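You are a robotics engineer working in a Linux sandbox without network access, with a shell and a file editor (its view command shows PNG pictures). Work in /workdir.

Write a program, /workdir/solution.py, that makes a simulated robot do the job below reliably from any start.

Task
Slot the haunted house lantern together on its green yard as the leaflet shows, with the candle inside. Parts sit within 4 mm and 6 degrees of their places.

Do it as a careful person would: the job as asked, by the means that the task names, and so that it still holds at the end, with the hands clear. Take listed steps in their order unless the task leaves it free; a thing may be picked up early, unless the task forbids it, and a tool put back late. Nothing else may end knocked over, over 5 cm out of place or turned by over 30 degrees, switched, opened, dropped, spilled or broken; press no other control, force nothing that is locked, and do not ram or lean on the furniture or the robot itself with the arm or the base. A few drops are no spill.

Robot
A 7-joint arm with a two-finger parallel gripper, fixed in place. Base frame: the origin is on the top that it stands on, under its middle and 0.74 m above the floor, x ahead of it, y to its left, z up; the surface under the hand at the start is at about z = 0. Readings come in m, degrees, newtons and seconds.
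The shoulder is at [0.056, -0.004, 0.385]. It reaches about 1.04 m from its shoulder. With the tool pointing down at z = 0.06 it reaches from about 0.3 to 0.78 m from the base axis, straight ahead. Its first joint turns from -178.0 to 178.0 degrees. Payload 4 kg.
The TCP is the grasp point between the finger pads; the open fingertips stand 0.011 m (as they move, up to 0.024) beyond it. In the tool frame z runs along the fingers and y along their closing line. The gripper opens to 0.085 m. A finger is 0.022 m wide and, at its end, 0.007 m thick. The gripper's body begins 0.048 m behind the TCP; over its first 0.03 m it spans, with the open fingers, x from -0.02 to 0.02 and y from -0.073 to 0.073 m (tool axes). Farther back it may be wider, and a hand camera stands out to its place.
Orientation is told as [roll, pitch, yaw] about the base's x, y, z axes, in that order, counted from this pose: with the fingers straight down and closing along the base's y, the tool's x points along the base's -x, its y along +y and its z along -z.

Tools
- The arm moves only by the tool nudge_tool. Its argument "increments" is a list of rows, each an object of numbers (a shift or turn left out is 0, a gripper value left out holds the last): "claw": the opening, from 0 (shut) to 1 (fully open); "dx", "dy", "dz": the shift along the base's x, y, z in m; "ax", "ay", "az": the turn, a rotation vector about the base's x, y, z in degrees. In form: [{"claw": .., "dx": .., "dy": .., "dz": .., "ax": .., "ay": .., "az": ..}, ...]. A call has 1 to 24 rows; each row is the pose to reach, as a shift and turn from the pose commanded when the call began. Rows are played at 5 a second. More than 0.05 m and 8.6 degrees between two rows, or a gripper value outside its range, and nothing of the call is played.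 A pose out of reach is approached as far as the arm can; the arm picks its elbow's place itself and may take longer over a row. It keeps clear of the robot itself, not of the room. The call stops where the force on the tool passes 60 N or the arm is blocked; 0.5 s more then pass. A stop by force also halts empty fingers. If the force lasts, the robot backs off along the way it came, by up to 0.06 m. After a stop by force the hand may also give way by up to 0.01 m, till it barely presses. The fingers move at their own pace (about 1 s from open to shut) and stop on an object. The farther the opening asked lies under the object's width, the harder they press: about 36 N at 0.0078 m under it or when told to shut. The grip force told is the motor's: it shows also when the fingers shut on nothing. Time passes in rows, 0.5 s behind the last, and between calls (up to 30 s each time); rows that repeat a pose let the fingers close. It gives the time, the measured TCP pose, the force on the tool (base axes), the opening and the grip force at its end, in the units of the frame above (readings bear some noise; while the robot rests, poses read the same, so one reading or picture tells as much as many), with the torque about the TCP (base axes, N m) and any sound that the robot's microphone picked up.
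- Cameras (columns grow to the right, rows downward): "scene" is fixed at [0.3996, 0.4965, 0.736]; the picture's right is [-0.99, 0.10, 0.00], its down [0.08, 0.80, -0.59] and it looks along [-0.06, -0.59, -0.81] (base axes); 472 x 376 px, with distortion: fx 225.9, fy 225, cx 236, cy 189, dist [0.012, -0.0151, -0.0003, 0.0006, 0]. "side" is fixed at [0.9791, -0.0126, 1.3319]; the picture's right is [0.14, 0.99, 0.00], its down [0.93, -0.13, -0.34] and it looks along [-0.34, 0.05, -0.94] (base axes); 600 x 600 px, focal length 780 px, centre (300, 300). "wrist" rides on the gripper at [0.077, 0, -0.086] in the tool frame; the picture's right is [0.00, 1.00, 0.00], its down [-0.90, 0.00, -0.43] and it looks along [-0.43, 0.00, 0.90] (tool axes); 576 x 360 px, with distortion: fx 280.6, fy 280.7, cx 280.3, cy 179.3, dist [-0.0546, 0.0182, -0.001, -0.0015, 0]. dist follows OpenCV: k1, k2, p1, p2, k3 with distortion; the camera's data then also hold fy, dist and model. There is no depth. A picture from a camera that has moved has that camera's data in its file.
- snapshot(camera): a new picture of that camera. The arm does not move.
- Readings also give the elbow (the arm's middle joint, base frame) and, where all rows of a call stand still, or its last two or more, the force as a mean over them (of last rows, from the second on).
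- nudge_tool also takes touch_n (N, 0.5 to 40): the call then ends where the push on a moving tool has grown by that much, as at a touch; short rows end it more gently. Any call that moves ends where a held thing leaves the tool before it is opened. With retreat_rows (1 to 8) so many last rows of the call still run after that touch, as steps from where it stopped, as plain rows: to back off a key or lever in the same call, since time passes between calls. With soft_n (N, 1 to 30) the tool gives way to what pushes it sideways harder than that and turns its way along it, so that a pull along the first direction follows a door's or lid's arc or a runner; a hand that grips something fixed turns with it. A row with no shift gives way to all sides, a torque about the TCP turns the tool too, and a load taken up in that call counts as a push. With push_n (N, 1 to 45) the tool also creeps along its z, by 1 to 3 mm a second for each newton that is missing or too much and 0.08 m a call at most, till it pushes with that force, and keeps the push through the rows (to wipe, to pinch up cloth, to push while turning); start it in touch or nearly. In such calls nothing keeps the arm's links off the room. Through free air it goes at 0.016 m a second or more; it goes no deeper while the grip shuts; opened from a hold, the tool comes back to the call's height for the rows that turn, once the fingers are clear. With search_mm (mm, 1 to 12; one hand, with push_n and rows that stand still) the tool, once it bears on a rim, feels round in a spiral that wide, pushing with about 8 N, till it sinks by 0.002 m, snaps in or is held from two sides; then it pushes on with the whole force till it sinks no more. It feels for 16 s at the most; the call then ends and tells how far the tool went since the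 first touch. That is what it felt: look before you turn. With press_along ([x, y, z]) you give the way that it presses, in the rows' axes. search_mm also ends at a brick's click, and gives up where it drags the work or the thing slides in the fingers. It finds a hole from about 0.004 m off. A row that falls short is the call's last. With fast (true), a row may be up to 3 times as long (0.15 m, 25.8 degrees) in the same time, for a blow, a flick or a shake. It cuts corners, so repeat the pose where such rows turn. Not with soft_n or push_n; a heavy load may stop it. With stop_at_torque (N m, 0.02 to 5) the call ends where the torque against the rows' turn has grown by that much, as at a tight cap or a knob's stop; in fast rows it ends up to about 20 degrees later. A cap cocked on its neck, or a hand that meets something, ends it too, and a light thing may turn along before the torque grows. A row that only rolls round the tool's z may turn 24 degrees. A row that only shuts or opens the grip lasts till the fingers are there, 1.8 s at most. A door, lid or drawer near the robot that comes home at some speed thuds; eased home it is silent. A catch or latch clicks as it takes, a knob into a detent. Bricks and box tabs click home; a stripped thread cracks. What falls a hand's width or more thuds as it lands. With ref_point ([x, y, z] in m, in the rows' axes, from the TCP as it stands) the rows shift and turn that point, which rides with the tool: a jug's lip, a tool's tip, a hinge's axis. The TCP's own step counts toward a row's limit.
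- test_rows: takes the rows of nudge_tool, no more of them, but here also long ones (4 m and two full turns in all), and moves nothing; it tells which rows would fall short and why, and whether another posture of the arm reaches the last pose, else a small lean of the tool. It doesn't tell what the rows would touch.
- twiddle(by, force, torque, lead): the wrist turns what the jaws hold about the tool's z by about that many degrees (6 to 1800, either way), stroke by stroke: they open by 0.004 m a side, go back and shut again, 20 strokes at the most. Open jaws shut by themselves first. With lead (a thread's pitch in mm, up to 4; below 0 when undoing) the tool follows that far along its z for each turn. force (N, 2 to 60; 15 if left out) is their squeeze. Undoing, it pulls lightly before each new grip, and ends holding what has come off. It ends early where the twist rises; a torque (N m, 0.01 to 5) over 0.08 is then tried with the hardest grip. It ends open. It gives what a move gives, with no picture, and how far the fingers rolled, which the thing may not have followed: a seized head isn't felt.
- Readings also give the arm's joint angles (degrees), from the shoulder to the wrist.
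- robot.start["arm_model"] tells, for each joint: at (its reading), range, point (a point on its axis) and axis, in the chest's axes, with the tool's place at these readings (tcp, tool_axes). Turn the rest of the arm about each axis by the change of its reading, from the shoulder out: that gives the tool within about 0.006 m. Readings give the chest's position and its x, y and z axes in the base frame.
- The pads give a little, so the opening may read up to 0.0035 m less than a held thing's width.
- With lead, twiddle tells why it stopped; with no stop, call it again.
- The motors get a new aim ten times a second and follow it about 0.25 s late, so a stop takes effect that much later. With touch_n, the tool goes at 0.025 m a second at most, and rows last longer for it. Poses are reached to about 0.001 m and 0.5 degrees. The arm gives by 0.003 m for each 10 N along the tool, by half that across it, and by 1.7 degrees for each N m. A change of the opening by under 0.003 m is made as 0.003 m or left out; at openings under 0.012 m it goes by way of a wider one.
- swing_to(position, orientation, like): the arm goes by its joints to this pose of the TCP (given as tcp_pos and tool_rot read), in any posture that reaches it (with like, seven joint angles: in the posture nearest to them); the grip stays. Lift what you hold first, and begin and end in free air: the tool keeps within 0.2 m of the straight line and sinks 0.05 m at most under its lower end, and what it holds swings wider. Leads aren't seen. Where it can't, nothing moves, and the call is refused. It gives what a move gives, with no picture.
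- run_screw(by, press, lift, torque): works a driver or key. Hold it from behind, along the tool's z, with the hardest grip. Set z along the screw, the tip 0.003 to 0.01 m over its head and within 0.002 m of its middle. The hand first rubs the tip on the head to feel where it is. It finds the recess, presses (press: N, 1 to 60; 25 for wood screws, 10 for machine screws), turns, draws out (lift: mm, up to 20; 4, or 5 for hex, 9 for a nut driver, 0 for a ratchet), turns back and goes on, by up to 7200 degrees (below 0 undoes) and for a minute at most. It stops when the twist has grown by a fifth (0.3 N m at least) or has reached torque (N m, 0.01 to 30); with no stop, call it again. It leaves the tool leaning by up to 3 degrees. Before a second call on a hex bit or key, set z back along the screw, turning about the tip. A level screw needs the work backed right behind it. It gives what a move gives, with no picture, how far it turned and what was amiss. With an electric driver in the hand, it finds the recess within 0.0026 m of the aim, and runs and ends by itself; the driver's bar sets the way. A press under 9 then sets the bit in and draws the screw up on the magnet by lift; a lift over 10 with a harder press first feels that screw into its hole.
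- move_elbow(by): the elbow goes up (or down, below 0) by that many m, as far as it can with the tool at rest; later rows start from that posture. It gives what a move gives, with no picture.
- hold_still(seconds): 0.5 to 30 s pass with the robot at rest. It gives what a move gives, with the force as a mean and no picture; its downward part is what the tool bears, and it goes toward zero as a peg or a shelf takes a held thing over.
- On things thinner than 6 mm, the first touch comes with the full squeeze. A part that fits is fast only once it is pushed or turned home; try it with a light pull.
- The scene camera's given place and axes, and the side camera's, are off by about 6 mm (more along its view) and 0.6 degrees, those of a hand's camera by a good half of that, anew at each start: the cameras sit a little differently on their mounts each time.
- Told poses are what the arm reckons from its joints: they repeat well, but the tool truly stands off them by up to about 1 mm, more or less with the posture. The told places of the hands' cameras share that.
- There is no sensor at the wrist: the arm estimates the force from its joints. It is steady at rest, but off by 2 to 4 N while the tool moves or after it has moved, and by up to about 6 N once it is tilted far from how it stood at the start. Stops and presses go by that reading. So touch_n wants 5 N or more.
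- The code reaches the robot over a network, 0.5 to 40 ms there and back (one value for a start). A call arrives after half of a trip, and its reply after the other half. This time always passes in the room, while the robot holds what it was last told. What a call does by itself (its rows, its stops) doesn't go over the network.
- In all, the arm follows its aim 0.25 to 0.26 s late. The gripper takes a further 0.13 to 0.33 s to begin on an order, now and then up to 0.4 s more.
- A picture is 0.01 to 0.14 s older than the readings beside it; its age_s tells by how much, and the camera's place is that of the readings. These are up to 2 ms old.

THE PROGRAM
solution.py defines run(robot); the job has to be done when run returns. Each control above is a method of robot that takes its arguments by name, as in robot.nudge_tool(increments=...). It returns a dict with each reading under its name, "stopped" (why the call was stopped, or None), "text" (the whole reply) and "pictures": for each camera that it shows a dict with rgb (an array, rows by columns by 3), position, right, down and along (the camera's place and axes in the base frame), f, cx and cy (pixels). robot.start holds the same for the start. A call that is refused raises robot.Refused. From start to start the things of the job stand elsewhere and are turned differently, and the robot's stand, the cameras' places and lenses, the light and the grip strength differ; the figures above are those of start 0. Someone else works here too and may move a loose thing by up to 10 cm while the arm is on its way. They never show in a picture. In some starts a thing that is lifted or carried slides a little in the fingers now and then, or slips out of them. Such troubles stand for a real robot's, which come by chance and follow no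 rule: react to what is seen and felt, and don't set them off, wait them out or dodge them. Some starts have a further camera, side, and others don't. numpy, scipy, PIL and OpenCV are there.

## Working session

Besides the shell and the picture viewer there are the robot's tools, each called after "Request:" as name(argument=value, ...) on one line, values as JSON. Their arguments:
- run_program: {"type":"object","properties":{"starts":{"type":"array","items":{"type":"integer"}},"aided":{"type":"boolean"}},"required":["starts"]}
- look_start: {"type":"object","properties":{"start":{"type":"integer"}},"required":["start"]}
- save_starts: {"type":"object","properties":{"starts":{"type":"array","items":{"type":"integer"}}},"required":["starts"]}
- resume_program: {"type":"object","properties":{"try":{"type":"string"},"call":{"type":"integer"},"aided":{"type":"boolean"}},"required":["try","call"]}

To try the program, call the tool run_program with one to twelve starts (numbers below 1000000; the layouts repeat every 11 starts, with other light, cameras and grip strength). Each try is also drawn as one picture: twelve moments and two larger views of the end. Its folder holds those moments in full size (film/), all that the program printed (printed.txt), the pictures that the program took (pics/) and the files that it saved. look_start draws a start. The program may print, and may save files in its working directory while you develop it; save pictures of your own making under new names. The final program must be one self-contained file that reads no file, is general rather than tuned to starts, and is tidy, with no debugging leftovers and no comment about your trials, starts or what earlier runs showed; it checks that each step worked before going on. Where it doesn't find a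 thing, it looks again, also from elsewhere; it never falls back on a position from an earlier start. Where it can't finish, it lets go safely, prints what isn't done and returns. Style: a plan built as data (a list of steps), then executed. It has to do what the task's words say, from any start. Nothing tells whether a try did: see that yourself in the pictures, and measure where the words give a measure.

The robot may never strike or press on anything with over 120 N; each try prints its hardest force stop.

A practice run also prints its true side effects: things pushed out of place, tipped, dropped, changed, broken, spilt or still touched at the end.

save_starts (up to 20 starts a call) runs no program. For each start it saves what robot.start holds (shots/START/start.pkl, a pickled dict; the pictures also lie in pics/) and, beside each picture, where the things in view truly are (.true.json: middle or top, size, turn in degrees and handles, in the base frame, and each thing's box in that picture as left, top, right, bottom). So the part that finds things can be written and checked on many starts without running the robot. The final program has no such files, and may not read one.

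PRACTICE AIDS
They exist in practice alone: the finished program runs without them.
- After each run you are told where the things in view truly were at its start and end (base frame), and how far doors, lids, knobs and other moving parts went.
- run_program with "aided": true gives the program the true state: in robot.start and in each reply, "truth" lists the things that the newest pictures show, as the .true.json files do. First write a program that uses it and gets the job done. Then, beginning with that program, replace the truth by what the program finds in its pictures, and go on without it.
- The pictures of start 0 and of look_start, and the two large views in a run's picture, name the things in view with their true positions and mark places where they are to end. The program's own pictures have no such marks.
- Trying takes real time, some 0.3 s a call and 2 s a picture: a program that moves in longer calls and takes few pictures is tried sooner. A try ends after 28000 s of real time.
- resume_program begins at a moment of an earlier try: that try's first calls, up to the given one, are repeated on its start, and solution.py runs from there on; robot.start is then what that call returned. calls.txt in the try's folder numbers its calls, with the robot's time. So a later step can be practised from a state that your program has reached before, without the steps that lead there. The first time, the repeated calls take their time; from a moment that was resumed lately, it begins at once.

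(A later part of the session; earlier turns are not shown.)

```bash
cd /workdir; cat src/p6_job.py
```

```text
# ---------------------------------------------------------------- the job

GOES, TOUCH, HOVER = 8, 7.0, 60.0
OFFSETS = [(0, 0), (-2, 0), (2, 0), (0, 1.5), (0, -1.5), (-4, 0), (4, 0), (-6.5, 0), (6.5, 0)]

# base: the body that has the place; local: the part's pose on it; depth: how far the part sinks into it
Seat = namedtuple("Seat", "base local depth final", defaults=[False])
# pose: the tool's in the part's frame; width: between the pads when shut; opening: between them on the way to it
Grip = namedtuple("Grip", "cost pose width opening by_edges")


def place_of(seat):
    return seat.base.pose @ seat.local


@functools.cache
def grips_of(name):
    """The ways to take that kind of part: from above or, for a plate that lies, by a pair of its edges."""
    kind, grips = KINDS[name], []
    yaws = range(0, 360, {"candle": 45, "roof": 90}.get(name, 180))
    for yaw, lean in itertools.product(yaws, [*range(-40, 41, 10)] + ([] if kind.tab else [-90, -58, -48, 48, 58, 90])):
        pose = at(z=kind.grip, yaw=yaw) @ turned(0, lean, 0) @ DOWN
        pose = backed(pose, fingertip(kind.width) - (19 if abs(lean) <= 40 else 10))
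        grips.append(Grip(abs(lean) / 8, pose, kind.width, kind.width + 28, False))
    for (x, z, width), yaw, lean, roll in itertools.product(kind.pinches, (0, 180), range(30, 121, 15), (0, 180)):
        inset = 11 * ramp(90 - abs(lean - 90), 45, 80)     # how far the pads' touch lies from their lower corner
        pose = at(yaw=yaw) @ at(x, inset * abs(np.cos(np.radians(lean))) - 2, z, 90) @ turned(0, lean, 0) @ DOWN
        pose = pose @ at((11 - inset) * np.sign(lean - 90), 0, -fingertip(width), roll)
        grips.append(Grip(15 + abs(lean - 45) / 10, pose, width, min(width + 14, FULL_OPENING), True))
    return [grip for grip in grips if kind.shape.distance(carry(grip.pose, hand_points(grip.opening))).min() > 0.5]


class Part(Body):
    def __init__(self, name, board, x, y):
        self.kind = KINDS[name]
        self.turns = range(0, 360, 45 if name == "candle" else 180)     # the turns that leave its shape the same
        self.grip, self.taken, self.sunk, self.failed = None, None, 0.0, []
        self.lost, self.slid = False, False
        super().__init__(name, self.kind.shape, at(x, y, 0 if self.kind.tab else self.kind.sink), board)

    @property
    def ground(self):
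        return self.parent.parent or self.parent

    def turn_like(self, pose):
        """Of the turns that leave its shape the same, takes the one nearest to that pose; the candle's y goes level."""
        if self.name == "candle" and self.pose[2, 2] < 0.99:
            turn = np.degrees(np.arctan2(self.pose[2, 1], self.pose[2, 0]))
        else:
            turn = max(range(360) if self.name == "candle" else self.turns,
                       key=lambda turn: np.trace(inv(pose) @ self.pose @ at(yaw=turn)))
        self.pose = self.pose @ at(yaw=turn)


class Job:
    def __init__(self, robot):
        self.arm = Arm(robot)
        self.room = Room(self.arm)
        self.yard = Body("yard", YARD, at(z=YARD_TOP))
        self.grounds, self.parts, self.placed = [self.yard], [], {}

    def survey(self):
        """Finds the yard, the hand camera's true place and the boards with the parts."""
        arm, room = self.arm, self.room
        arm.glide(raised(arm.aim, max(CEILING + 40 - arm.tool[2, 3], 0)))
        bearing = arm.reach.joints(arm.tool)[0]
        arm.swing(at(*arm.tool[:3, 3], bearing + 40) @ DOWN)
        around = [carry(at(yaw=bearing + turn), (480, 0, 0))[:2] for turn in (0, 35, -35, 70, -70)]
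        room.bodies.append(self.yard)
        for _ in range(3):
            room.hunt(self.yard, around)
            if room.calibrate(self.yard):
                break
        else:
            raise Trouble("the pictures of the yard do not agree")
        for name, shape in BOARDS.items():
            board = Body(name, shape, at(z=BOARD_TOP))
            parts = [Part(kind, board, x, y) for kind, x, y in PACKING[name]]
            room.bodies += [board] + parts
            beside = [carry(self.yard.pose, (x, 0, 0))[:2] for x in ((200, -200) if self.parts else (-200, 200))]
            room.hunt(board, beside + around)
            self.grounds.append(board)
            self.parts += parts
        for part in self.parts:
            part.loose = not part.kind.tab

    # ------------------------------------------------------------ choosing places and grips

    def final_seats(self, step, part):
        """The step's seat either way round, with costs that keep the parts' fronts as they are packed."""
        base = self.yard if step.onto == "yard" else next(p for p in self.placed.values() if p.name == step.onto)
        cost = 30 if part.name == "gravestone" else 1 if part.kind.tab else 0
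        return [(cost * bool(turn), Seat(base, at(step.x, step.y, step.z, step.yaw + turn), part.kind.sink, True))
                for turn in part.turns]

    def room_at(self, part, seat):
        neighbours = [body for body in self.room.others(part) if body is not seat.base]
        return clearance(carry(place_of(seat), part.shape.skin), neighbours)

    def rests(self, part, count):
        """The nearest flat places where the part has room to stand, with their costs."""
        foot, seats = part.shape.skin[part.shape.skin[:, 2] < 0.1 - part.kind.sink] * (1, 1, 0), []
        foot = np.vstack([foot + (x, 0, 0) for x in (-8, 8)])
        for ground in self.grounds:
            yaw = heading(part.pose) - heading(ground.pose)
            for x, y in itertools.product(range(-105, 106, 15), range(-105, 106, 15)):
                seat = Seat(ground, at(x, y, part.kind.sink, yaw), 0)
                points = carry(at(x, y, -10, yaw), foot)
                unsure = (ground.shape.solids[0].pierced.distance(points) > -6).mean()
                if unsure < 0.4 and ground.shape.distance(points).max() < -9:
                    seats.append((40 * unsure + norm(place_of(seat)[:2, 3] - part.pose[:2, 3]) / 30, seat))
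        roomy = ((cost, seat) for cost, seat in sorted(seats, key=FIRST) if self.room_at(part, seat) > 10)
        return list(itertools.islice(roomy, count))

    def spare_seats(self, part):
        """Where the part can be left upright, to be taken afresh."""
        if part.kind.tab:
            seats = [Seat(ground, at(x, y, 0, yaw), TAB) for ground in self.grounds
                     for x, y, tab, yaw in SLOTS[ground.name] if tab >= part.kind.tab]
            seats = [seat for seat in seats if self.room_at(part, seat) > 3]
        else:
            seats = [seat for _, seat in self.rests(part, 4)]
        return [(60 + norm(place_of(seat)[:2, 3] - part.pose[:2, 3]) / 100,
                 seat._replace(local=seat.local @ at(yaw=turn))) for seat in seats for turn in part.turns]

    def beds(self, part):
        """Flat places where the part has room to lie."""
        lying = at(*-part.shape.box.mean(0) * (1, 0, 1))
        seats = [Seat(ground, at(x, y, part.shape.box[1, 1], yaw) @ turned(tip, 0, 0) @ lying, 0)
                 for ground in self.grounds for x, y in itertools.product((-60, -20, 20, 60), repeat=2)
                 for tip in (90, -90) for yaw in range(0, 360, 45)]
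        seats = [seat for seat in seats if self.room_at(part, seat) > 18]
        return seats[::len(seats) // 150 * 2 + 1]

    def cost_at(self, pose, opening, obstacles, skyline):
        """How awkward it is for the hand to be at that pose, to back out of it and to rise from it."""
        reach, points = self.arm.reach, hand_points(opening)
        slack = min(reach.slack(stop) for stop in (pose, backed(pose, HOVER), raised(pose, 125)))
        if slack < 0:
            return np.inf
        tips = points[:, 2] > fingertip(opening) - 12
        stops = [(pose, 0)] + [(move(pose, way), way / 10) for way in (20, 50) for move in (raised, backed)]
        free = min(clearance(carry(stop, points[~tips]), obstacles, 8) + extra for stop, extra in stops)
        tips_free = min(clearance(carry(stop, points[tips]), obstacles, 3) + extra for stop, extra in stops)
        if free < 1 or tips_free < 0:
            return np.inf
        unseen, joints = max(skyline.lift(carry(pose, points), skyline.unseen), 0), reach.joints(pose)
        straight = max(45 - joints[5], 0) * (slant(pose) > SLIGHT)     # a straight wrist sends the elbow astray
        return 0.05 * max(25 - slack, 0) + (8 - free) ** 2 + 3 - tips_free + unseen / 20 + abs(joints[6]) / 300 + straight

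    def choose(self, part, seats):
        """The best grip on the part and the best of the seats for it. A part that is held keeps its grip.

        Where no grip serves both ends, the part goes to a bed from which one does.
        """
        def cost_at(pose, opening):
            key = (np.round(pose, 2) + 0).tobytes(), opening
            if key not in known:
                known[key] = self.cost_at(pose, opening, others, skyline)
            return known[key]

        def best(pose, seats):
            def awkwardness(choice):
                grip, seat = choice
                start, goal = pose @ grip.pose, place_of(seat) @ grip.pose
                return (cost_at(goal, min(grip.opening, grip.width + 14))
                        + abs(self.arm.reach.joints(start)[6] - self.arm.reach.joints(goal)[6]) / 150)

            takes = [(0 if held else grip.cost + cost_at(pose @ grip.pose, grip.opening)
                      + 20 * sum(grip is other for other in part.failed), grip) for grip in grips]
            return cheapest([(take + cost, (grip, seat)) for take, grip in takes for cost, seat in seats], awkwardness)

        held, others, skyline, known = self.room.held, self.room.others(part), self.room.skyline(), {}
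        grips = [part.grip._replace(pose=inv(part.local))] if held else grips_of(part.name)
        _, choice = best(part.pose, seats)
        if choice is None and not held and part.name != "roof":
            _, choice = best(part.pose, [(best(place_of(bed), seats)[0], bed) for bed in self.beds(part)])
        if choice is None:
            raise Trouble("no grip was found that the hand has room for")
        return choice

    # ------------------------------------------------------------ taking a part

    def sight(self, part):
        """Measures the part and the loose things near it from where the hand hovers; tells whether it was seen."""
        room, view = self.room, self.room.look()
        seen = part.loose or (room.recognise(view, part.ground) and room.backing(view, part) > 0.15)
        for body in self.parts:
            if body is part and part.loose or body.loose and view.shows(carry(body.pose, body.shape.box)).all():
                before = body.pose
                if not room.recognise(view, body) and body is part:
                    seen = False
                body.turn_like(before)
        return seen

    def fetch(self, part, seats):
        """Takes the part and lifts it; returns the seat that the grip was chosen for."""
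        arm, room = self.arm, self.room
        for _ in range(5):
            just_found = part.lost
            if part.lost:
                room.find(part)
            part.grip, seat = self.choose(part, seats + self.spare_seats(part))
            hover = HOVER + max(part.shape.box[1, 2] - part.kind.grip - 15, 0)
            before = [body.middle for body in self.parts]
            arm.grip(part.grip.opening)
            room.travel(backed(part.pose @ part.grip.pose, hover))
            part.lost = not just_found and not self.sight(part)
            if not part.lost and max(norm(body.middle - old) for body, old in zip(self.parts, before)) < 8:
                goal = part.pose @ part.grip.pose
                part.failed.append(part.grip)
                arm.glide(backed(goal, hover), goal, stride=5, touch_n=9)
                if norm(gap(arm.tool, goal)[0]) < 3:
                    break
                arm.glide(backed(goal, hover))
                part.lost = True
        else:
            raise Trouble("the hand did not get to the part")
        self.shut_on(part)
        if not arm.glide(raised(arm.aim, part.kind.sink + 8), stride=6):
            raise Trouble("the part did not come out")
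        part.failed.pop()
        return seat

    def shut_on(self, part):
        """Shuts the fingers, whose pads turn the part flat against themselves and take it to their middle."""
        self.arm.grip(0)
        part.ride(self.arm.hand)
        part.local = twisted(twist_of(part.local @ part.grip.pose) * (1, 0, 1, 0, 1, 0)) @ inv(part.grip.pose)
        self.room.held, part.taken, part.sunk, part.slid = part, part.local, 0.0, False
        self.check_grip(part)

    def grips(self, part):
        return abs(self.arm.opening - part.grip.width) < (5 if part.grip.by_edges else 2.5)

    def check_grip(self, part):
        if not self.grips(part):
            raise Trouble("the part is not in the fingers")

    # ------------------------------------------------------------ putting it in

    def sight_held(self, part, seat):
        """Measures what the part goes onto, and how the part lies in the fingers."""
        self.check_grip(part)
        room, ground = self.room, seat.base.parent or seat.base
        view = room.look()
        if part.grip.by_edges:
            refine([view], part, room.bodies, (3, 3, 3, 3, 3, 3), part.axes, 0.3)
        elif track(view, part, room.bodies):
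            part.slid = True
        if not room.recognise(view, ground):
            back = self.arm.aim
            if not room.recognise(room.look_at(ground.pose[:3, 3], 380), ground):
                raise Trouble(f"the {ground.name} is not where it was")
            room.travel(back)

    def bring(self, part, seat):
        """Takes the held part to just over the seat, unless it slides in the fingers on its way to a slot."""
        arm, room, low = self.arm, self.room, seat.depth + 12
        for _ in range(4):
            others = room.others(part)
            shift = max((at(*shift) for shift in [(0, 0), (4, 0), (-4, 0), (0, 4), (0, -4)]), key=lambda shift:
                        clearance(carry(raised(place_of(seat) @ shift, low), part.shape.skin), others, 4))
            lift = room.skyline().lift(carry(place_of(seat) @ shift, part.shape.skin))
            room.travel(raised(place_of(seat) @ shift @ inv(part.local), lift))
            self.sight_held(part, seat)
            if part.slid and seat.depth:
                return
            goal = place_of(seat) @ shift @ inv(part.local)
            if norm(twist_of(inv(arm.aim) @ raised(goal, lift))) < 10:
                arm.glide(raised(goal, lift), raised(goal, low), stride=4, touch_n=TOUCH)
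                self.check_grip(part)
                if arm.tool[2, 3] - goal[2, 3] < low + 12:
                    return
                arm.glide(raised(goal, lift))
                part.slid = not part.grip.by_edges
        raise Trouble("the way down to the part's place is not free")

    def press(self, part, place, depth):
        """Lowers the held part onto that place until it sinks no more; tells how high above it the part stopped."""
        arm, goal = self.arm, place @ inv(part.local)
        arm.glide(raised(goal, arm.aim[2, 3] - goal[2, 3]), raised(goal, depth + 3), stride=3, touch_n=TOUCH)
        for _ in range(5):
            before = arm.tool[2, 3]
            if arm.glide(raised(goal, -30), stride=1.25, touch_n=TOUCH) or before - arm.tool[2, 3] < 1:
                break
        self.check_grip(part)
        return arm.tool[2, 3] - goal[2, 3]

    def settle(self, part):
        """Stands the held part on a flat place to learn how it lies; one with a broad foot rights itself there."""
        arm, room, middle = self.arm, self.room, part.shape.box.mean(0)
        _, rest = self.choose(part, self.rests(part, 30))
        self.bring(part, rest)
        self.press(part, place_of(rest), 6)
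        if 0 < part.kind.tab < 24:
            part.sunk = carry(arm.tool @ part.taken, middle)[2] - carry(place_of(rest), middle)[2]
            track(room.look(), part, room.bodies, felt=True)
        else:
            arm.grip(part.grip.width + 8)
            part.ride(None)
            part.pose = place_of(rest)
            arm.glide(part.pose @ part.grip.pose, stride=3, touch_n=9)
            self.shut_on(part)
            along = inv(part.pose) @ at(*part.pose[:3, 3], heading(arm.tool))
            _, part.pose = best_fit([room.look()], part, room.bodies, grid_of((-20, 20), *[(0, 0)] * 5),
                                    lambda twists: (twists[..., 0] / 15) ** 2, (2, 0.2, 0.3, 0.1, 0.2, 0.1), along, 0.3)
            part.taken = part.local
        part.slid = False
        arm.glide(raised(arm.aim, 15), stride=6)

    def insert(self, part, seat):
        """Feels the held part into its seat."""
        for count in (3, 3, 5, 9, 9):
            self.bring(part, seat)
            for offset in OFFSETS[:9 if part.grip.by_edges else count]:
                if not part.slid:
                    self.sight_held(part, seat)
                if part.slid and seat.depth:
                    break
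                if self.press(part, place_of(seat) @ at(*offset), seat.depth) < 0.7 * seat.depth or not seat.depth:
                    return
                self.arm.glide(raised(self.arm.tool, seat.depth + 2))
            if part.grip.by_edges:
                break
            self.settle(part)
        raise Trouble("the part does not go in")

    def release(self, part):
        arm = self.arm
        arm.aim = arm.tool
        arm.grip(min(part.grip.opening, part.grip.width + 14))
        part.ride(None)
        self.room.held = None
        arm.glide(backed(arm.aim, HOVER), stride=12)

    def put(self, part, seat):
        """Puts the held part into the seat and lets go; tells whether it is then seen to sit there."""
        self.insert(part, seat)
        self.release(part)
        part.parent, part.local, part.loose = seat.base, seat.local, True
        return self.sits(part, seat)

    def sits(self, part, seat):
        self.room.find(part)
        part.turn_like(place_of(seat))
        off, middle = inv(place_of(seat)) @ part.pose, part.shape.box.mean(0)
        part.loose = not seat.depth or norm(carry(off, middle) - middle) > 3 or norm(twist_of(off)[3:]) > 4.5
        if not part.loose:
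            part.parent, part.local = seat.base, seat.local
        return not part.loose

    # ------------------------------------------------------------ the steps

    def back_off(self, part):
        """Takes the hand up after a trouble, open unless it still grips the part."""
        arm, room = self.arm, self.room
        if room.held and not self.grips(part):
            arm.grip(max(part.grip.opening, min(arm.opening + 10, FULL_OPENING)))
            part.ride(None)
            room.held, part.lost = None, True
        arm.glide(arm.reach.pulled_in(raised(arm.aim, 40)), stride=12, touch_n=15)

    def set_down(self, part):
        """Frees the hand: leaves the part in a spare seat or, failing that, on a flat place."""
        try:
            self.put(part, self.choose(part, self.spare_seats(part))[1])
        except Trouble:
            self.back_off(part)
        if self.room.held:
            with contextlib.suppress(Trouble):
                self.bring(part, self.choose(part, self.rests(part, 60))[1])
            self.arm.glide(raised(self.arm.aim, -self.arm.aim[2, 3]), stride=2.5, touch_n=TOUCH)
            self.release(part)
            part.lost = True

    def do(self, step, part):
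        """Gets the part into the step's seat, going on from what can be seen after each trouble."""
        for _ in range(GOES):
            try:
                seat = self.fetch(part, self.final_seats(step, part))
                if self.put(part, seat) and seat.final:
                    self.placed[step] = part
                    return
            except Trouble as trouble:
                print(f"Step {step.number}, {step.kind}: {trouble}.")
                self.back_off(part)
                if self.room.held:
                    self.set_down(part)
        raise Trouble(f"the {step.kind} could not be put in its place")

    def part_for(self, step):
        spare = [part for part in self.parts if part.name == step.kind and part not in self.placed.values()]
        return min(spare, key=lambda part: norm(part.middle - carry(self.yard.pose, (step.x, step.y, step.z))))

    def review(self):
        """Looks the lantern over from two sides; returns the steps whose parts no longer sit in their places."""
        room, shown = self.room, {}
        for turn in (60, 180):
            view = room.look_at(self.yard.middle + (0, 0, 60), 330, yaw=heading(self.arm.tool) + turn, lean=-10)
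            room.recognise(view, self.yard)
            for step, part in self.placed.items():
                if len(view.outline([part], room.bodies).points) > 30:
                    shown[step] = max(shown.get(step, 0), room.backing(view, part))
        doubtful = [(step, self.placed[step]) for step, backing in shown.items() if backing < 0.3]
        return [step for step, part in doubtful if not self.sits(part, Seat(part.parent, part.local, part.kind.sink))]


def run(robot):
    job = Job(robot)
    try:
        job.survey()
        for step in PLAN:
            job.do(step, job.part_for(step))
        for step in job.review():
            job.do(step, job.placed.pop(step))
        print("The lantern is built.")
    except Trouble as trouble:
        missing = [f"{step.kind} (step {step.number})" for step in PLAN if step not in job.placed]
        print(f"Stopped: {trouble}. Not in place: {', '.join(missing) or 'nothing, but the last check is not done'}.")
```

```bash
cd /workdir; cat dev/tail.py dev/slip.py dev/sum.sh dev/sh.sh dev/d3.py dev/d4.py; ls runs dev; ls runs/013* | head -40
```

```text
# ================= development logging =================
import pickle as _pk, time as _tm, traceback as _tb, builtins as _bi
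np.set_printoptions(suppress=True, linewidth=220, precision=2)
_G = {'n': 0, 'truth': [], 'job': None, 'log': None, 'notes': [], 'local': None}


def _log(*a):
    _bi.print(*a, file=_G['log'], flush=True)


def print(*a):
    _log('PRINT', *a); _bi.print(f"[{_G['n']}]", *a)


def _tw(p): return np.round(np.r_[p[:3, 3], heading(p)], 1)


class _Recorder:
    def __init__(self, robot):
        self._r, self.start, self.Refused = robot, robot.start, robot.Refused
        self._f = open('record.pkl', 'wb')
        self._keep('start', {}, robot.start)

    def _keep(self, name, kw, reply):
        job = _G['job']
        state = None
        if job is not None and name == 'snapshot':
            every = list(job.room.bodies)
            state = dict(mount=job.room.mount.pose, tool=job.arm.tool, opening=job.arm.opening,
                         bodies=[(b.name, b.pose, every.index(b.parent) if b.parent in every else ('hand' if b.parent else None), b.loose) for b in every])
        slim = reply
        if isinstance(reply, dict):
            slim = {k: v for k, v in reply.items() if k != 'text'}
            if reply.get('pictures'):
                slim['pictures'] = {c: {k: v for k, v in p.items() if k != 'rgb'} for c, p in reply['pictures'].items()}
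        _pk.dump((_G['n'], name, {k: v for k, v in kw.items() if k != 'increments'}, slim, state), self._f); self._f.flush()
        if isinstance(reply, dict) and 'truth' in reply:
            _G['truth'] = reply['truth']

    def __getattr__(self, name):
        def call(**kw):
            _G['n'] += 1
            for hook in _HOOKS:
                kw = hook(self._r, name, kw) or kw
            try:
                reply = getattr(self._r, name)(**kw)
            except self.Refused as e:
                _log(f"  [{_G['n']}] {name} REFUSED {e}")
                self._keep(name, kw, ('refused', str(e)))
                raise
            self._keep(name, kw, reply)
            if name == 'test_rows':
                _log(f"  [{_G['n']}] test_rows {reply['text'][:300]}")
            elif name != 'snapshot':
                opts = {k: v for k, v in kw.items() if k not in ('increments', 'like', 'position', 'orientation')}
                std = ('clock', 'tcp_pos', 'tool_rot', 'contact_force', 'wrist_torque', 'gripper_', 'joint', 'elbow', 'chest', 'stopped', 'mean force')
                extra = [l for l in reply['text'].split('\n') if l and not l.startswith(std)]
                _log(f"  [{_G['n']}] {name[:5]} {len(kw.get('increments', []))} {opts or ''} t={reply['clock']:.0f} p={np.round(1000 * np.array(reply['tcp_pos']), 1)} r={reply['tool_rot']} F={reply['contact_force']} w={1000 * reply['gripper_width']:.1f} q={np.round(reply['joint angles']).astype(int)}",
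                     ('STOP ' + reply['stopped'][:110]) if reply['stopped'] else '', ' / '.join(extra)[:300])
            else:
                _log(f"  [{_G['n']}] snapshot {kw['camera']}")
            return reply
        return call


_HOOKS = []


def _wrap(cls, name, after):
    inner = getattr(cls, name, None)
    if inner is None:
        return

    def outer(self, *a, **k):
        t = _tm.process_time()
        try:
            out = inner(self, *a, **k)
        except Trouble as e:
            _log(f'{name} raises {e}')
            raise
        try:
            after(self, out, round(_tm.process_time() - t, 1), *a, **k)
        except Exception:
            _log(_tb.format_exc())
        return out
    setattr(cls, name, outer)


_TN = {'bat': 'rooftop bat', 'fence': 'picket fence', 'tree': 'bare tree', 'candle': 'battery candle', 'roof': 'tower roof',
       'yard': 'lantern yard', 'parts board': 'lantern parts board', 'fittings board': 'lantern fittings board'}


def _true(body):
    mid = carry(body.pose, body.shape.box.mean(0))
    c = [t for t in _G['truth'] if t['name'] == _TN.get(body.name, body.name)]
    if not c:
        return ''
    t = min(c, key=lambda t: norm(1000 * np.array(t['centre']) - mid))
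    return f"TRUE-est {np.round(body.pose[:3, :3].T @ (1000 * np.array(t['centre']) - mid), 1)} yaw {wrapped(t['yaw'] - heading(body.pose), 180):.1f} tilt {t.get('tilt')}/{np.degrees(np.arccos(np.clip(body.pose[2, 2], -1, 1))):.0f}"


_wrap(Room, 'recognise', lambda s, o, t, v, b, **k: _log(f'recognise {b.name} {o} {_tw(b.pose)} back={s.backing(v, b):.2f} {_true(b)} cpu={t}'))
_wrap(Room, 'measure', lambda s, o, t, b: _log(f'measure {b.name} {o} {twist_of(b.local)} back={s.backing(_G["view"], b):.2f} {_true(b)}'))
_wrap(Room, 'look', lambda s, o, t: _G.update(view=o))
_wrap(Room, 'find', lambda s, o, t, b: _log(f'find {b.name} {twist_of(b.pose)} {_true(b)} cpu={t}'))
_wrap(Room, 'calibrate', lambda s, o, t, y: _log(f'calibrate {o} mount {twist_of(s.mount.pose)} yard {twist_of(y.pose)} {_true(y)}'))
_wrap(Job, 'choose', lambda s, o, t, p, st: _log(f'== {p.name} {"held" if s.room.held else "grip"} {twist_of(o[0].pose @ DOWN).round()} w={o[0].width} seat {o[1].base.name} {_tw(o[1].local)} final={o[1].final} cpu={t}'))
_wrap(Job, 'sight', lambda s, o, t, p: _log(f"sight {p.name} {o} back={s.room.backing(_G['view'], p):.2f} {_true(p)}"))
_wrap(Job, 'sight_held', lambda s, v, t, p, st: _log(f"held {p.name} {'SLID' if p.slid else ''} {twist_of(p.local @ p.grip.pose).round(1)} {_true(p)}"))
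_wrap(Job, 'settle', lambda s, v, t, p: _log(f"settled {p.name} {twist_of(p.local @ p.grip.pose).round(1)}"))
_wrap(Job, 'press', lambda s, o, t, p, *a: _log(f"press {p.name} {o:.1f}"))
_wrap(Job, 'sits', lambda s, o, t, p, *a: _log(f"sits {p.name} {o}"))
_wrap(Job, 'review', lambda s, o, t: _log(f"review {o}"))
_init = Job.__init__
def _new_init(self, robot):
    _init(self, robot); _G['job'] = self
Job.__init__ = _new_init
_run = run


def run(robot):
    _G['log'] = open('log.txt', 'w')
    r = _Recorder(robot)
    try:
        _run(r)
    except Exception:
        _log(_tb.format_exc())
        raise
    finally:
        r._f.close(); _G['log'].close()


_play = Arm.play
_S = {}


def _slip_play(self, poses, opening=None, **options):
    job = _G['job']
    part = job and job.room.held
    if part and not options and len(poses) >= 6 and opening is None:
        if not _S:
            rng = _S['rng'] = np.random.default_rng(int(abs(job.yard.pose[0, 3]) * 1000))
            _S['todo'] = [job.parts[i] for i in rng.permutation(12)[:_DROPS]]
        if part in _S['todo']:
            _S['todo'].remove(part)
            k = int(_S['rng'].integers(0, min(len(poses), 18) - 3))
            steps = [np.r_[shift / 1000, turn] for shift, turn in (gap(self.aim, pose) for pose in poses[:k + 3])]
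            rows = [dict(zip(("dx", "dy", "dz", "ax", "ay", "az"), step.tolist())) for step in steps]
            for row in rows[k:]:
                row['claw'] = min(part.grip.width + 20, 85) / 85
            self.note(self.robot.nudge_tool(increments=rows)); self.aim = self.tool
            _play(self, [self.aim] * 2); _play(self, [self.aim], 0)
            _log('DROP', part.name, k, len(poses))
            return False
    return _play(self, poses, opening, **options)


Arm.play = _slip_play
_DROPS = 3
_wrap(Room, 'make_out', lambda s, o, t, V, p, c: _log(f"make_out {p.name} {o} {twist_of(p.pose).round(1)} {np.round([s.backing(v, p) for v in V], 2)} {_true(p)} cpu={t}"))
# summary of recoveries in a batch
for d in /workdir/runs/$1_start*; do echo "--- ${d##*_} press:$(grep -c 'hardest press' $d/log.txt) $(tail -n 3 $d/log.txt | grep PRINT | cut -c1-60)"; awk '/^DROP|^PRINT Step/{on=1} on&&/^(DROP|make_out|==|sits|PRINT Step|settled)/{print} /^sits.*True/&&on&&fin{on=0} /^==/{fin=($0~/final=True/)}' $d/log.txt | grep -v "fell short" | sed 's/cpu=.*//;s/  */ /g;s/^make_out \([a-z -]*\) \(True\|False\) \[[^]]*\]/\2/;s/ yaw [-0-9.]*//;s/^== [a-z -]* \(grip\|held\) \[[^]]*\]/\1/;s/\[[^]]*\] final=//;s/^sits [a-z -]*/sits /;s/TRUE-est//' | cut -c1-100 | uniq | tr '\n' ';' | sed 's/DROP/\n  /g' | cut -c1-600; echo; done
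sh() { awk -v a=$2 -v b=$3 'match($0,/^  \[[0-9]+\]/){n=substr($0,4,RLENGTH-4)+0} n>=a&&n<=b' $(ls -d /workdir/runs/*_start$1 | tail -1)/log.txt | grep -v "snapshot\|^recognise.*True" | sed 's/ q=\[[^]]*\]//;s/stopped in row/row/;s/: the force on the tool changed by as much as was asked.*/ touch/;s/cpu.*//;s/  */ /g' | cut -c1-${4:-170}; }
exec(open('/workdir/dev/rec.py').read())
def job_at(run,s=None):
    """a Job with the bodies as at the last picture, and the part of the last make_out"""
    S=shots(run); s=s or S[-1]; st=s['state']; start=records(run)[0][3]
    job=Job.__new__(Job); job.arm=Arm.__new__(Arm); job.arm.reach=Reach(start); job.arm.hand=Body('hand',None,st['tool']); job.arm.aim=st['tool']; job.arm.opening=st['opening']
    room=job.room=Room.__new__(Room); room.arm=job.arm; room.held=None; room.mount=Body('mount',None,st['mount']); room.doubt=0
    B=[]
    for n,p,par,loose in st['bodies']:
        b=Part(n,None,0,0) if n in KINDS else Body(n,ALLSHAPES[n]); b.local=p; b.loose=loose; B.append(b)
    for b,(n,p,par,loose) in zip(B,st['bodies']):
        if isinstance(par,int): b.ride(B[par])
    room.bodies=B; job.yard=B[0]; job.grounds=[b for b in B if b.name not in KINDS]; job.parts=[b for b in B if b.name in KINDS]
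    job.placed={i:b for i,b in enumerate(job.parts) if b.name=='roof'}
    l=[l for l in open(f'/workdir/runs/{run}/log.txt') if l.startswith('make_out')][-1]
    m=re.match(r'make_out (.*) (True|False) \[(.*?)\]',l); part=[b for b in job.parts if b.name==m[1] and b.parent is None][0]; part.pose=twisted(np.array(m[3].split(),float))
    return job,part,S
if __name__=='__main__':
    ims=[]
    for n in sys.argv[1:]:
        job,part,S=job_at(n); others=job.room.others(part); sky=job.room.skyline()
        ims.append(draw(view_of(S[-1]),[part],job.room.bodies,k=2,crop=(130,20,430,240)))
        print(n,part.name)
        for g in grips_of(part.name):
            if g.by_edges:
                p=part.pose@g.pose
                if p[2,2]<0:
                    pts=hand_points(g.opening); tips=pts[:,2]>fingertip(g.opening)-12
                    c=job.cost_at(p,g.opening,others,sky)
                    goal=min(job.cost_at(place_of(st)@g.pose,min(g.opening,g.width+14),others,sky) for _,st in job.spare_seats(part))
                    print('  ',g.width,'lean',round(np.degrees(np.arccos(-g.pose[2,2]))),'cam',round(p[2,0],1),'slack',round(min(job.arm.reach.slack(q) for q in (p,backed(p,60),raised(p,125)))),'free',round(clearance(carry(p,pts[~tips]),others),1),round(clearance(carry(p,pts[tips]),others),1),'cost',round(c,1),'goal',round(goal,1))
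    save('d3',tile(ims,3))
exec(open('/workdir/dev/d3.py').read().split("if __name__")[0])
for n in sys.argv[1:]:
    job,part,S=job_at(n); step=[s for s in PLAN if s.kind==part.name][-1]; t=time.time()
    try:
        g,st=job.choose(part,job.final_seats(step,part)+job.spare_seats(part))
        print(n,part.name,g.width,'lean',round(np.degrees(np.arccos(-g.pose[2,2]))),'slants',round(slant(part.pose@g.pose)),round(slant(place_of(st)@g.pose)),st.base.name,twist_of(st.local).round(),st.depth,round(time.time()-t))
        if not st.depth:
            part.pose=place_of(st); g,st=job.choose(part,job.final_seats(step,part)+job.spare_seats(part)); print('   then',g.width,round(slant(part.pose@g.pose)),round(slant(place_of(st)@g.pose)),st.base.name,st.final,job.arm.reach.joints(part.pose@g.pose).round(),job.arm.reach.joints(place_of(st)@g.pose).round())
    except Trouble as e: print(n,e,round(time.time()-t))
dev:
base.py
cal1.py
cal2.py
d1.py
d2.py
d3.py
d4.py
drops.py
elb.py
ex2.py
ex3.py
fake.py
held.pkl
held.py
hf.py
hf2.out
hf2.py
hf3.py
hf4.py
lay.py
lay2.py
layouts.pkl
lib.py
mkheld.py
o2.py
outl.py
prof.py
rebuild.py
rec.py
s1.pkl
sh.sh
sheet.py
slip.py
states.py
sum.sh
t1.py
t10.py
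t11.py
t12.py
t13.py
t14.py
t15.py
t16.py
t17.py
t18.py
t19.py
t2.py
t20.py
t21.py
t22.py
t23.py
t3.py
t4.py
t5.py
t6.py
t7.py
t8.py
t9.py
tail.py
tools.py
when.py

runs:
002_start1
003_start1
004_start1
005_start1
006_start1
007_start0
007_start2
007_start3
007_start4
008_start10
008_start11
008_start12
008_start13
008_start14
008_start5
008_start6
008_start7
008_start8
008_start9
009_start12
009_start15
009_start16
009_start17
009_start18
009_start19
009_start20
009_start21
009_start22
009_start23
009_start24
009_start9
010_start15
010_start17
010_start19
010_start21
010_start23
010_start25
011_start0
011_start2
011_start3
011_start5
011_start7
011_start8
012_start0
012_start1
012_start2
012_start3
012_start4
012_start5
012_start6
012_start7
013_start10
013_start11
013_start12
013_start13
013_start14
013_start15
013_start8
013_start9
runs/013_start10:
calls.txt
film
film.png
log.txt
pics
printed.txt
record.pkl
solution.py

runs/013_start11:
calls.txt
film
film.png
log.txt
pics
printed.txt
record.pkl
solution.py

runs/013_start12:
calls.txt
film
film.png
log.txt
pics
printed.txt
record.pkl
solution.py

runs/013_start13:
calls.txt
film
film.png
log.txt
pics
printed.txt
record.pkl
solution.py
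```

```bash
cd /workdir; export OMP_NUM_THREADS=1 OPENBLAS_NUM_THREADS=1; cat dev/rec.py | head -60; sed -i "s/'slack',round(min(job.arm.reach.slack(q) for q in (p,backed(p,60),raised(p,125))))/'slack',np.round(min(job.arm.reach.slack(q) for q in (p,backed(p,60),raised(p,125))))/" dev/d3.py; cd dev; python3 d3.py 013_start13 013_start15 013_start14 2>&1 | cut -c1-140 | grep -v "slack -inf"
```

```text
exec(open('/workdir/dev/lib.py').read())
ALLSHAPES={'yard':YARD,**BOARDS,**{k:v.shape for k,v in KINDS.items()}}
def records(run):
    f=open(f'/workdir/runs/{run}/record.pkl','rb'); out=[]
    while True:
        try: out.append(pickle.load(f))
        except EOFError: return out
def shots(run,cam='wrist'):
    """dicts: call, state, truth, file"""
    fs=sorted(glob.glob(f'/workdir/runs/{run}/pics/*_{cam}.png'))[1:]
    R=[r for r in records(run) if r[1]=='snapshot' and r[2]['camera']==cam]
    return [dict(run=run,call=r[0],state=r[4],truth=r[3].get('truth',[]),meta=r[3]['pictures'][cam],file=f) for r,f in zip(R,fs)]
def view_of(s):
    st=s['state']; return View(dict(s['meta'],rgb=cv2.imread(s['file'])[...,::-1].copy()),Body('mount',None,st['mount']),st['tool'],st['opening'])
def bodies_of(s):
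    st=s['state']; hand=Body('hand',None,st['tool']); B=[Body(n,ALLSHAPES[n],p) for n,p,_,_ in st['bodies']]; held=None
    for b,(n,p,par,loose) in zip(B,st['bodies']):
        b.loose=loose
        if par=='hand': b.ride(hand); held=b
        elif par is not None: b.ride(B[par])
    return B,held
def true_of(s,b):
    mid=carry(b.pose,b.shape.box.mean(0)); c=[t for t in s['truth'] if TN.get(t['name'],t['name'])==b.name]
    return min(c,key=lambda t:norm(1000*np.array(t['centre'])-mid)) if c else None
def carries(run):
    """lists of shots, one for each time a part was held; the first is the picture after the fingers shut"""
    out=[];cur=None
    for s in shots(run):
        h=[b for b in s['state']['bodies'] if b[2]=='hand']
        if not h: cur=None; continue
        if cur is None: cur=[]; out.append(cur)
        cur.append(s)
    return out
R9=[f'009_start{i}' for i in (9,12,15,16,17,18,19,20,21,22,23,24)]
013_start13 gravestone
013_start15 narrow wall
   64 lean 30 cam -0.6 slack 60.0 free -3.0 -2.7 cost inf goal 0.2
   64 lean 30 cam 0.6 slack 60.0 free -3.0 -2.7 cost inf goal 0.0
   64 lean 45 cam -0.3 slack 103.0 free -3.0 -2.4 cost inf goal 0.9
   64 lean 45 cam 0.3 slack 103.0 free -3.0 -2.4 cost inf goal 2.2
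   64 lean 60 cam -0.1 slack 92.0 free -3.0 -2.7 cost inf goal 9.2
   64 lean 60 cam 0.1 slack 157.0 free -3.0 -2.7 cost inf goal inf
   64 lean 75 cam 0.2 slack 69.0 free -3.0 -2.9 cost inf goal inf
   64 lean 75 cam -0.2 slack 161.0 free -3.0 -2.9 cost inf goal inf
   64 lean 90 cam 0.4 slack 50.0 free -3.0 -2.6 cost inf goal inf
   64 lean 90 cam -0.4 slack 112.0 free -3.0 -2.6 cost inf goal inf
   64 lean 105 cam 0.7 slack 36.0 free -3.0 -2.6 cost inf goal inf
   64 lean 105 cam -0.7 slack 61.0 free -3.0 -2.6 cost inf goal inf
   64 lean 120 cam 0.8 slack -1.0 free -2.9 -3.0 cost inf goal inf
   64 lean 120 cam -0.8 slack -1.0 free -2.9 -3.0 cost inf goal inf
   64 lean 30 cam -0.6 slack 68.0 free -2.9 -2.1 cost inf goal 0.2
   64 lean 30 cam 0.6 slack 68.0 free -2.9 -2.1 cost inf goal 0.1
   64 lean 45 cam -0.3 slack 109.0 free -3.0 -2.4 cost inf goal 0.7
   64 lean 45 cam 0.3 slack 115.0 free -3.0 -2.4 cost inf goal 3.7
   64 lean 60 cam -0.1 slack 84.0 free -2.9 -2.6 cost inf goal inf
   64 lean 60 cam 0.1 slack 175.0 free -2.9 -2.6 cost inf goal inf
   64 lean 75 cam 0.2 slack 63.0 free -2.9 -2.7 cost inf goal inf
   64 lean 75 cam -0.2 slack 159.0 free -2.9 -2.7 cost inf goal inf
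   64 lean 90 cam 0.4 slack 46.0 free -2.7 -2.9 cost inf goal inf
   64 lean 90 cam -0.4 slack 108.0 free -2.8 -2.9 cost inf goal inf
   64 lean 105 cam 0.7 slack 33.0 free -3.0 -2.9 cost inf goal inf
   64 lean 105 cam -0.7 slack 53.0 free -3.0 -2.9 cost inf goal inf
   64 lean 120 cam 0.8 slack -24.0 free -2.8 -2.5 cost inf goal inf
   64 lean 120 cam -0.8 slack -24.0 free -2.8 -2.5 cost inf goal inf
013_start14 narrow wall
   64 lean 30 cam 0.1 slack 177.0 free 20.0 20.0 cost 0.3 goal 0.2
   64 lean 30 cam -0.1 slack 177.0 free 20.0 20.0 cost 0.3 goal 0.0
   64 lean 45 cam 0.3 slack 169.0 free 20.0 20.0 cost 0.3 goal 1.9
   64 lean 45 cam -0.3 slack 169.0 free 20.0 20.0 cost 0.3 goal 2.2
   64 lean 60 cam 0.6 slack 146.0 free 20.0 20.0 cost 0.4 goal 9.2
   64 lean 60 cam -0.6 slack 146.0 free 20.0 20.0 cost 0.2 goal inf
   64 lean 75 cam 0.8 slack 117.0 free 20.0 20.0 cost 0.8 goal inf
   64 lean 75 cam -0.8 slack 117.0 free 20.0 20.0 cost 1.7 goal inf
   64 lean 30 cam 0.8 slack 77.0 free 20.0 20.0 cost 10.0 goal 0.2
   64 lean 30 cam -0.8 slack 77.0 free 20.0 20.0 cost 12.5 goal 0.0
   64 lean 30 cam 0.1 slack 189.0 free 20.0 20.0 cost 0.3 goal 0.2
   64 lean 30 cam -0.1 slack 189.0 free 20.0 20.0 cost 0.3 goal 0.1
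   64 lean 45 cam 0.3 slack 178.0 free 20.0 20.0 cost 0.3 goal 0.2
   64 lean 45 cam -0.3 slack 178.0 free 20.0 20.0 cost 0.3 goal 3.7
   64 lean 60 cam 0.6 slack 152.0 free 20.0 20.0 cost 0.8 goal inf
   64 lean 60 cam -0.6 slack 152.0 free 20.0 20.0 cost 1.1 goal inf
   64 lean 75 cam 0.8 slack 120.0 free 20.0 20.0 cost 2.1 goal inf
   64 lean 75 cam -0.8 slack 120.0 free 20.0 20.0 cost 1.5 goal inf
   64 lean 30 cam 0.8 slack 85.0 free 20.0 20.0 cost 10.3 goal 0.2
   64 lean 30 cam -0.8 slack 85.0 free 16.2 20.0 cost 13.3 goal 0.1
```

View /workdir/v/d3.png

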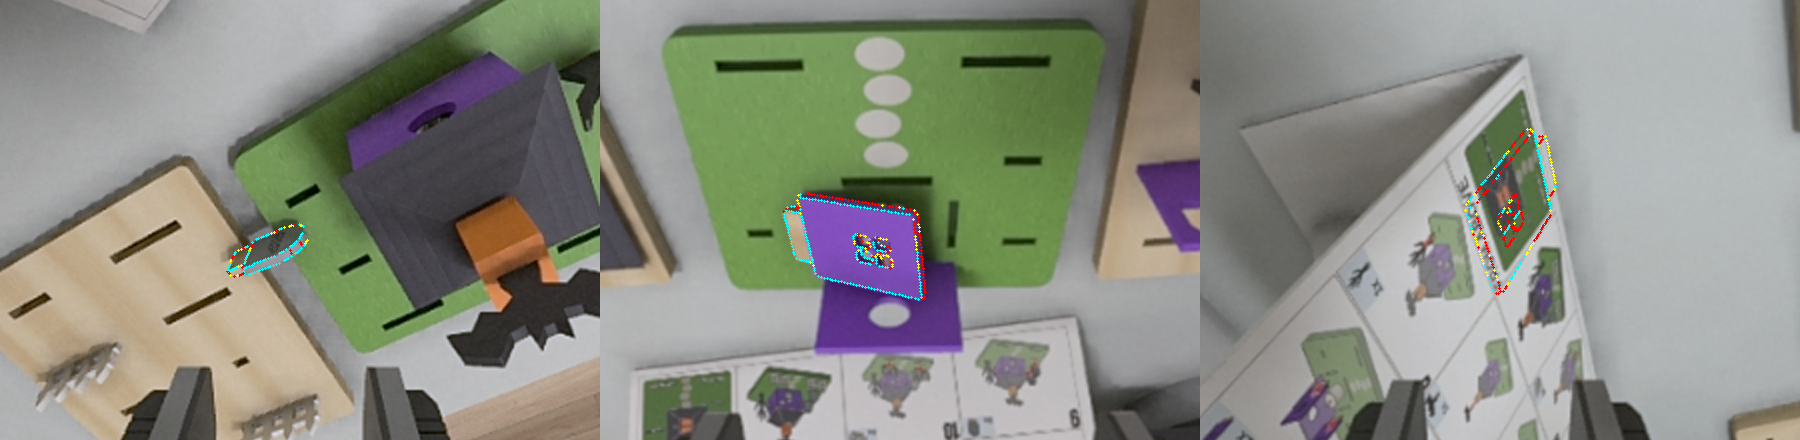

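```bash
cd /workdir; grep -h "^make_out" runs/01[23]*/log.txt | sed 's/^make_out //;s/ \[[^]]*\]//;s/cpu.*//;s/  */ /g;s/ yaw [-0-9.]*//' | cut -c1-100 | awk '{print}' | sort -t'[' -k2 | head -70
```

```text
gravestone False [0. 0.12 0.38] TRUE-est [ 63.4 -228.8 175.3] tilt 0/126 
gravestone False [0.03 0.25 0.1 ] TRUE-est [-23.1 237.9 10.9] tilt 0/84 
narrow wall False [0.13 0.21 0.38] TRUE-est [-63.9 113.9 378.7] tilt 0/99 
narrow wall False [0.2 0.4 0.31] TRUE-est [ 1.4 15.2 -4.7] tilt 14/88 
narrow wall False [0.2 0.43 0.27] TRUE-est [-36. -18.7 -69.7] tilt 14/49 
gravestone False [0.27 0.2 0.08] TRUE-est [-168. -165.2 -162.7] tilt 39/119 
narrow wall False [0.32 0.24 0.37] TRUE-est [150.1 225. 125. ] tilt 0/149 
narrow wall True [0.33 0.41 0.42] TRUE-est [-171. 242.3 -92.6] tilt 0/25 
gravestone False [0.34 0.42 0.32] TRUE-est [ -67.8 -178.8 -32. ] tilt 0/16 
narrow wall False [0.39 0.39 0.32] TRUE-est [-135. 247. -88.2] tilt 0/22 
narrow wall True [0.44 0.3 0.49] TRUE-est [-289.2 154.2 -76.9] tilt 0/21 
narrow wall True [0.44 0.48 0.58] TRUE-est [-0.2 0.8 15.2] tilt 0/180 
narrow wall False [0.5 0.32 0.38] TRUE-est [-233. 255.6 133. ] tilt 14/149 
gravestone True [0.55 0.66 0.66] TRUE-est [-0.1 0.1 0.4] tilt 39/40 
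gravestone True [0.55 0.68 0.72] TRUE-est [0.3 0.4 0.9] tilt 0/1 
narrow wall True [0.55 0.69 0. ] TRUE-est [ 147.7 -259.6 123. ] tilt 0/32 
narrow wall True [0.55 0.75 0.88] TRUE-est [ 1.1 -1.4 0.2] tilt 0/0 
fence True [0.56 0.72 0.78] TRUE-est [-0.1 0.8 -0. ] tilt 0/1 
narrow wall True [0.57 0.44 0.31] TRUE-est [-183.2 201.7 100.4] tilt 14/151 
narrow wall True [0.59 0.94 0.83] TRUE-est [-0.2 0.5 0.2] tilt 133/133 
tree True [0.6 0.71 0.7 ] TRUE-est [ 0.3 0. -0.1] tilt 0/0 
gravestone True [0.62 0.72 0.84] TRUE-est [-0. 0.3 0.6] tilt 0/0 
narrow wall True [0.66 0.42 0.81] TRUE-est [0.1 0.6 0.1] tilt 18/17 
fence True [0.68 0.81 0.81] TRUE-est [-0.1 -0.1 -0.4] tilt 90/89 
narrow wall True [0.7 0.45 0.8 ] TRUE-est [-0.6 0.4 0.3] tilt 22/22 
narrow wall True [0.71 0.62 0.79] TRUE-est [ 0.5 -0.4 0.1] tilt 0/0 
roof True [0.71 0.72 0.74] TRUE-est [0.8 0.5 0.6] tilt 1/1 
gravestone True [0.71 0.72 0.77] TRUE-est [-0.2 -0.8 0.5] tilt 0/0 
round-window wall True [0.71 0.88 0.95] TRUE-est [ 0.4 0.5 -0.3] tilt 90/90 
bat True [0.72 0.66 0.63] TRUE-est [0.1 0.4 0.4] tilt 24/25 
narrow wall True [0.72 0.82 0.96] TRUE-est [ 0.2 1. -0.8] tilt 102/103 
tree True [0.72 0.83 0.75] TRUE-est [0.1 1.4 0.4] tilt 90/91 
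fence True [0.74 0.72 0.77] TRUE-est [0.3 0.6 0.8] tilt 0/0 
narrow wall True [0.74 0.78 0.71] TRUE-est [0.6 0.6 0.2] tilt 31/31 
candle True [0.76 0.86 0.85] TRUE-est [-0.2 0.4 -0.2] tilt 0/0 
roof True [0.79 0.62 0.59] TRUE-est [-0.2 0.3 0.2] tilt 0/0 
gravestone True [0.79 0.89 0.89] TRUE-est [-1. 1.7 -0.3] tilt 90/90 
narrow wall True [0.81 0.74 0.76] TRUE-est [-1.5 0.6 -1. ] tilt 70/70 
tree True [0.81 0.85 0.87] TRUE-est [-0.2 -0.2 0.8] tilt 90/90 
fence True [0.82 0.77 0.64] TRUE-est [-0.8 0.6 1.7] tilt 20/20 
roof True [0.82 0.77 0.81] TRUE-est [ 0.1 0.1 -0.3] tilt 54/54 
roof True [0.83 0.74 0.75] TRUE-est [-0.3 0.4 0.1] tilt 0/0 
fence True [0.83 0.85 0.72] TRUE-est [ 0. -0.3 -0.2] tilt 54/54 
tree True [0.85 0.71 0.84] TRUE-est [-0.5 -0.2 0.1] tilt 89/89 
narrow wall True [0.85 0.76 0.92] TRUE-est [1. 0.5 0.6] tilt 90/90 
fence True [0.85 0.78 0.82] TRUE-est [-0.2 0. -0.2] tilt 0/1 
tree True [0.85 0.79 0.91] TRUE-est [-0.1 0.7 0.5] tilt 90/91 
tree True [0.86 0.8 0.87] TRUE-est [-0.1 -0.2 0.4] tilt 90/90 
tree True [0.86 0.83 0.87] TRUE-est [ 0. -0.2 0.3] tilt 90/90 
candle True [0.86 0.91 0.93] TRUE-est [ 0.2 -0.1 0.2] tilt 0/0 
gravestone True [0.87 0.83 0.9 ] TRUE-est [0. 1.9 0.4] tilt 90/90 
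fence True [0.87 0.9 0.86] TRUE-est [ 0.2 0.1 -0.5] tilt 90/91 
gravestone True [0.88 0.72 0.69] TRUE-est [-0.1 0.4 0.1] tilt 77/78 
door wall True [0.89 0.86 0.85] TRUE-est [ 0.1 0.1 -0.3] tilt 90/90 
narrow wall True [0.94 0.9 0.94] TRUE-est [0.7 0.1 0.2] tilt 90/90 
narrow wall True [0.95 0.85 0.7 ] TRUE-est [0.1 0.2 0.1] tilt 64/64 
gravestone True [0.97 0.88 0.86] TRUE-est [1.1 1.2 1. ] tilt 90/90 
```

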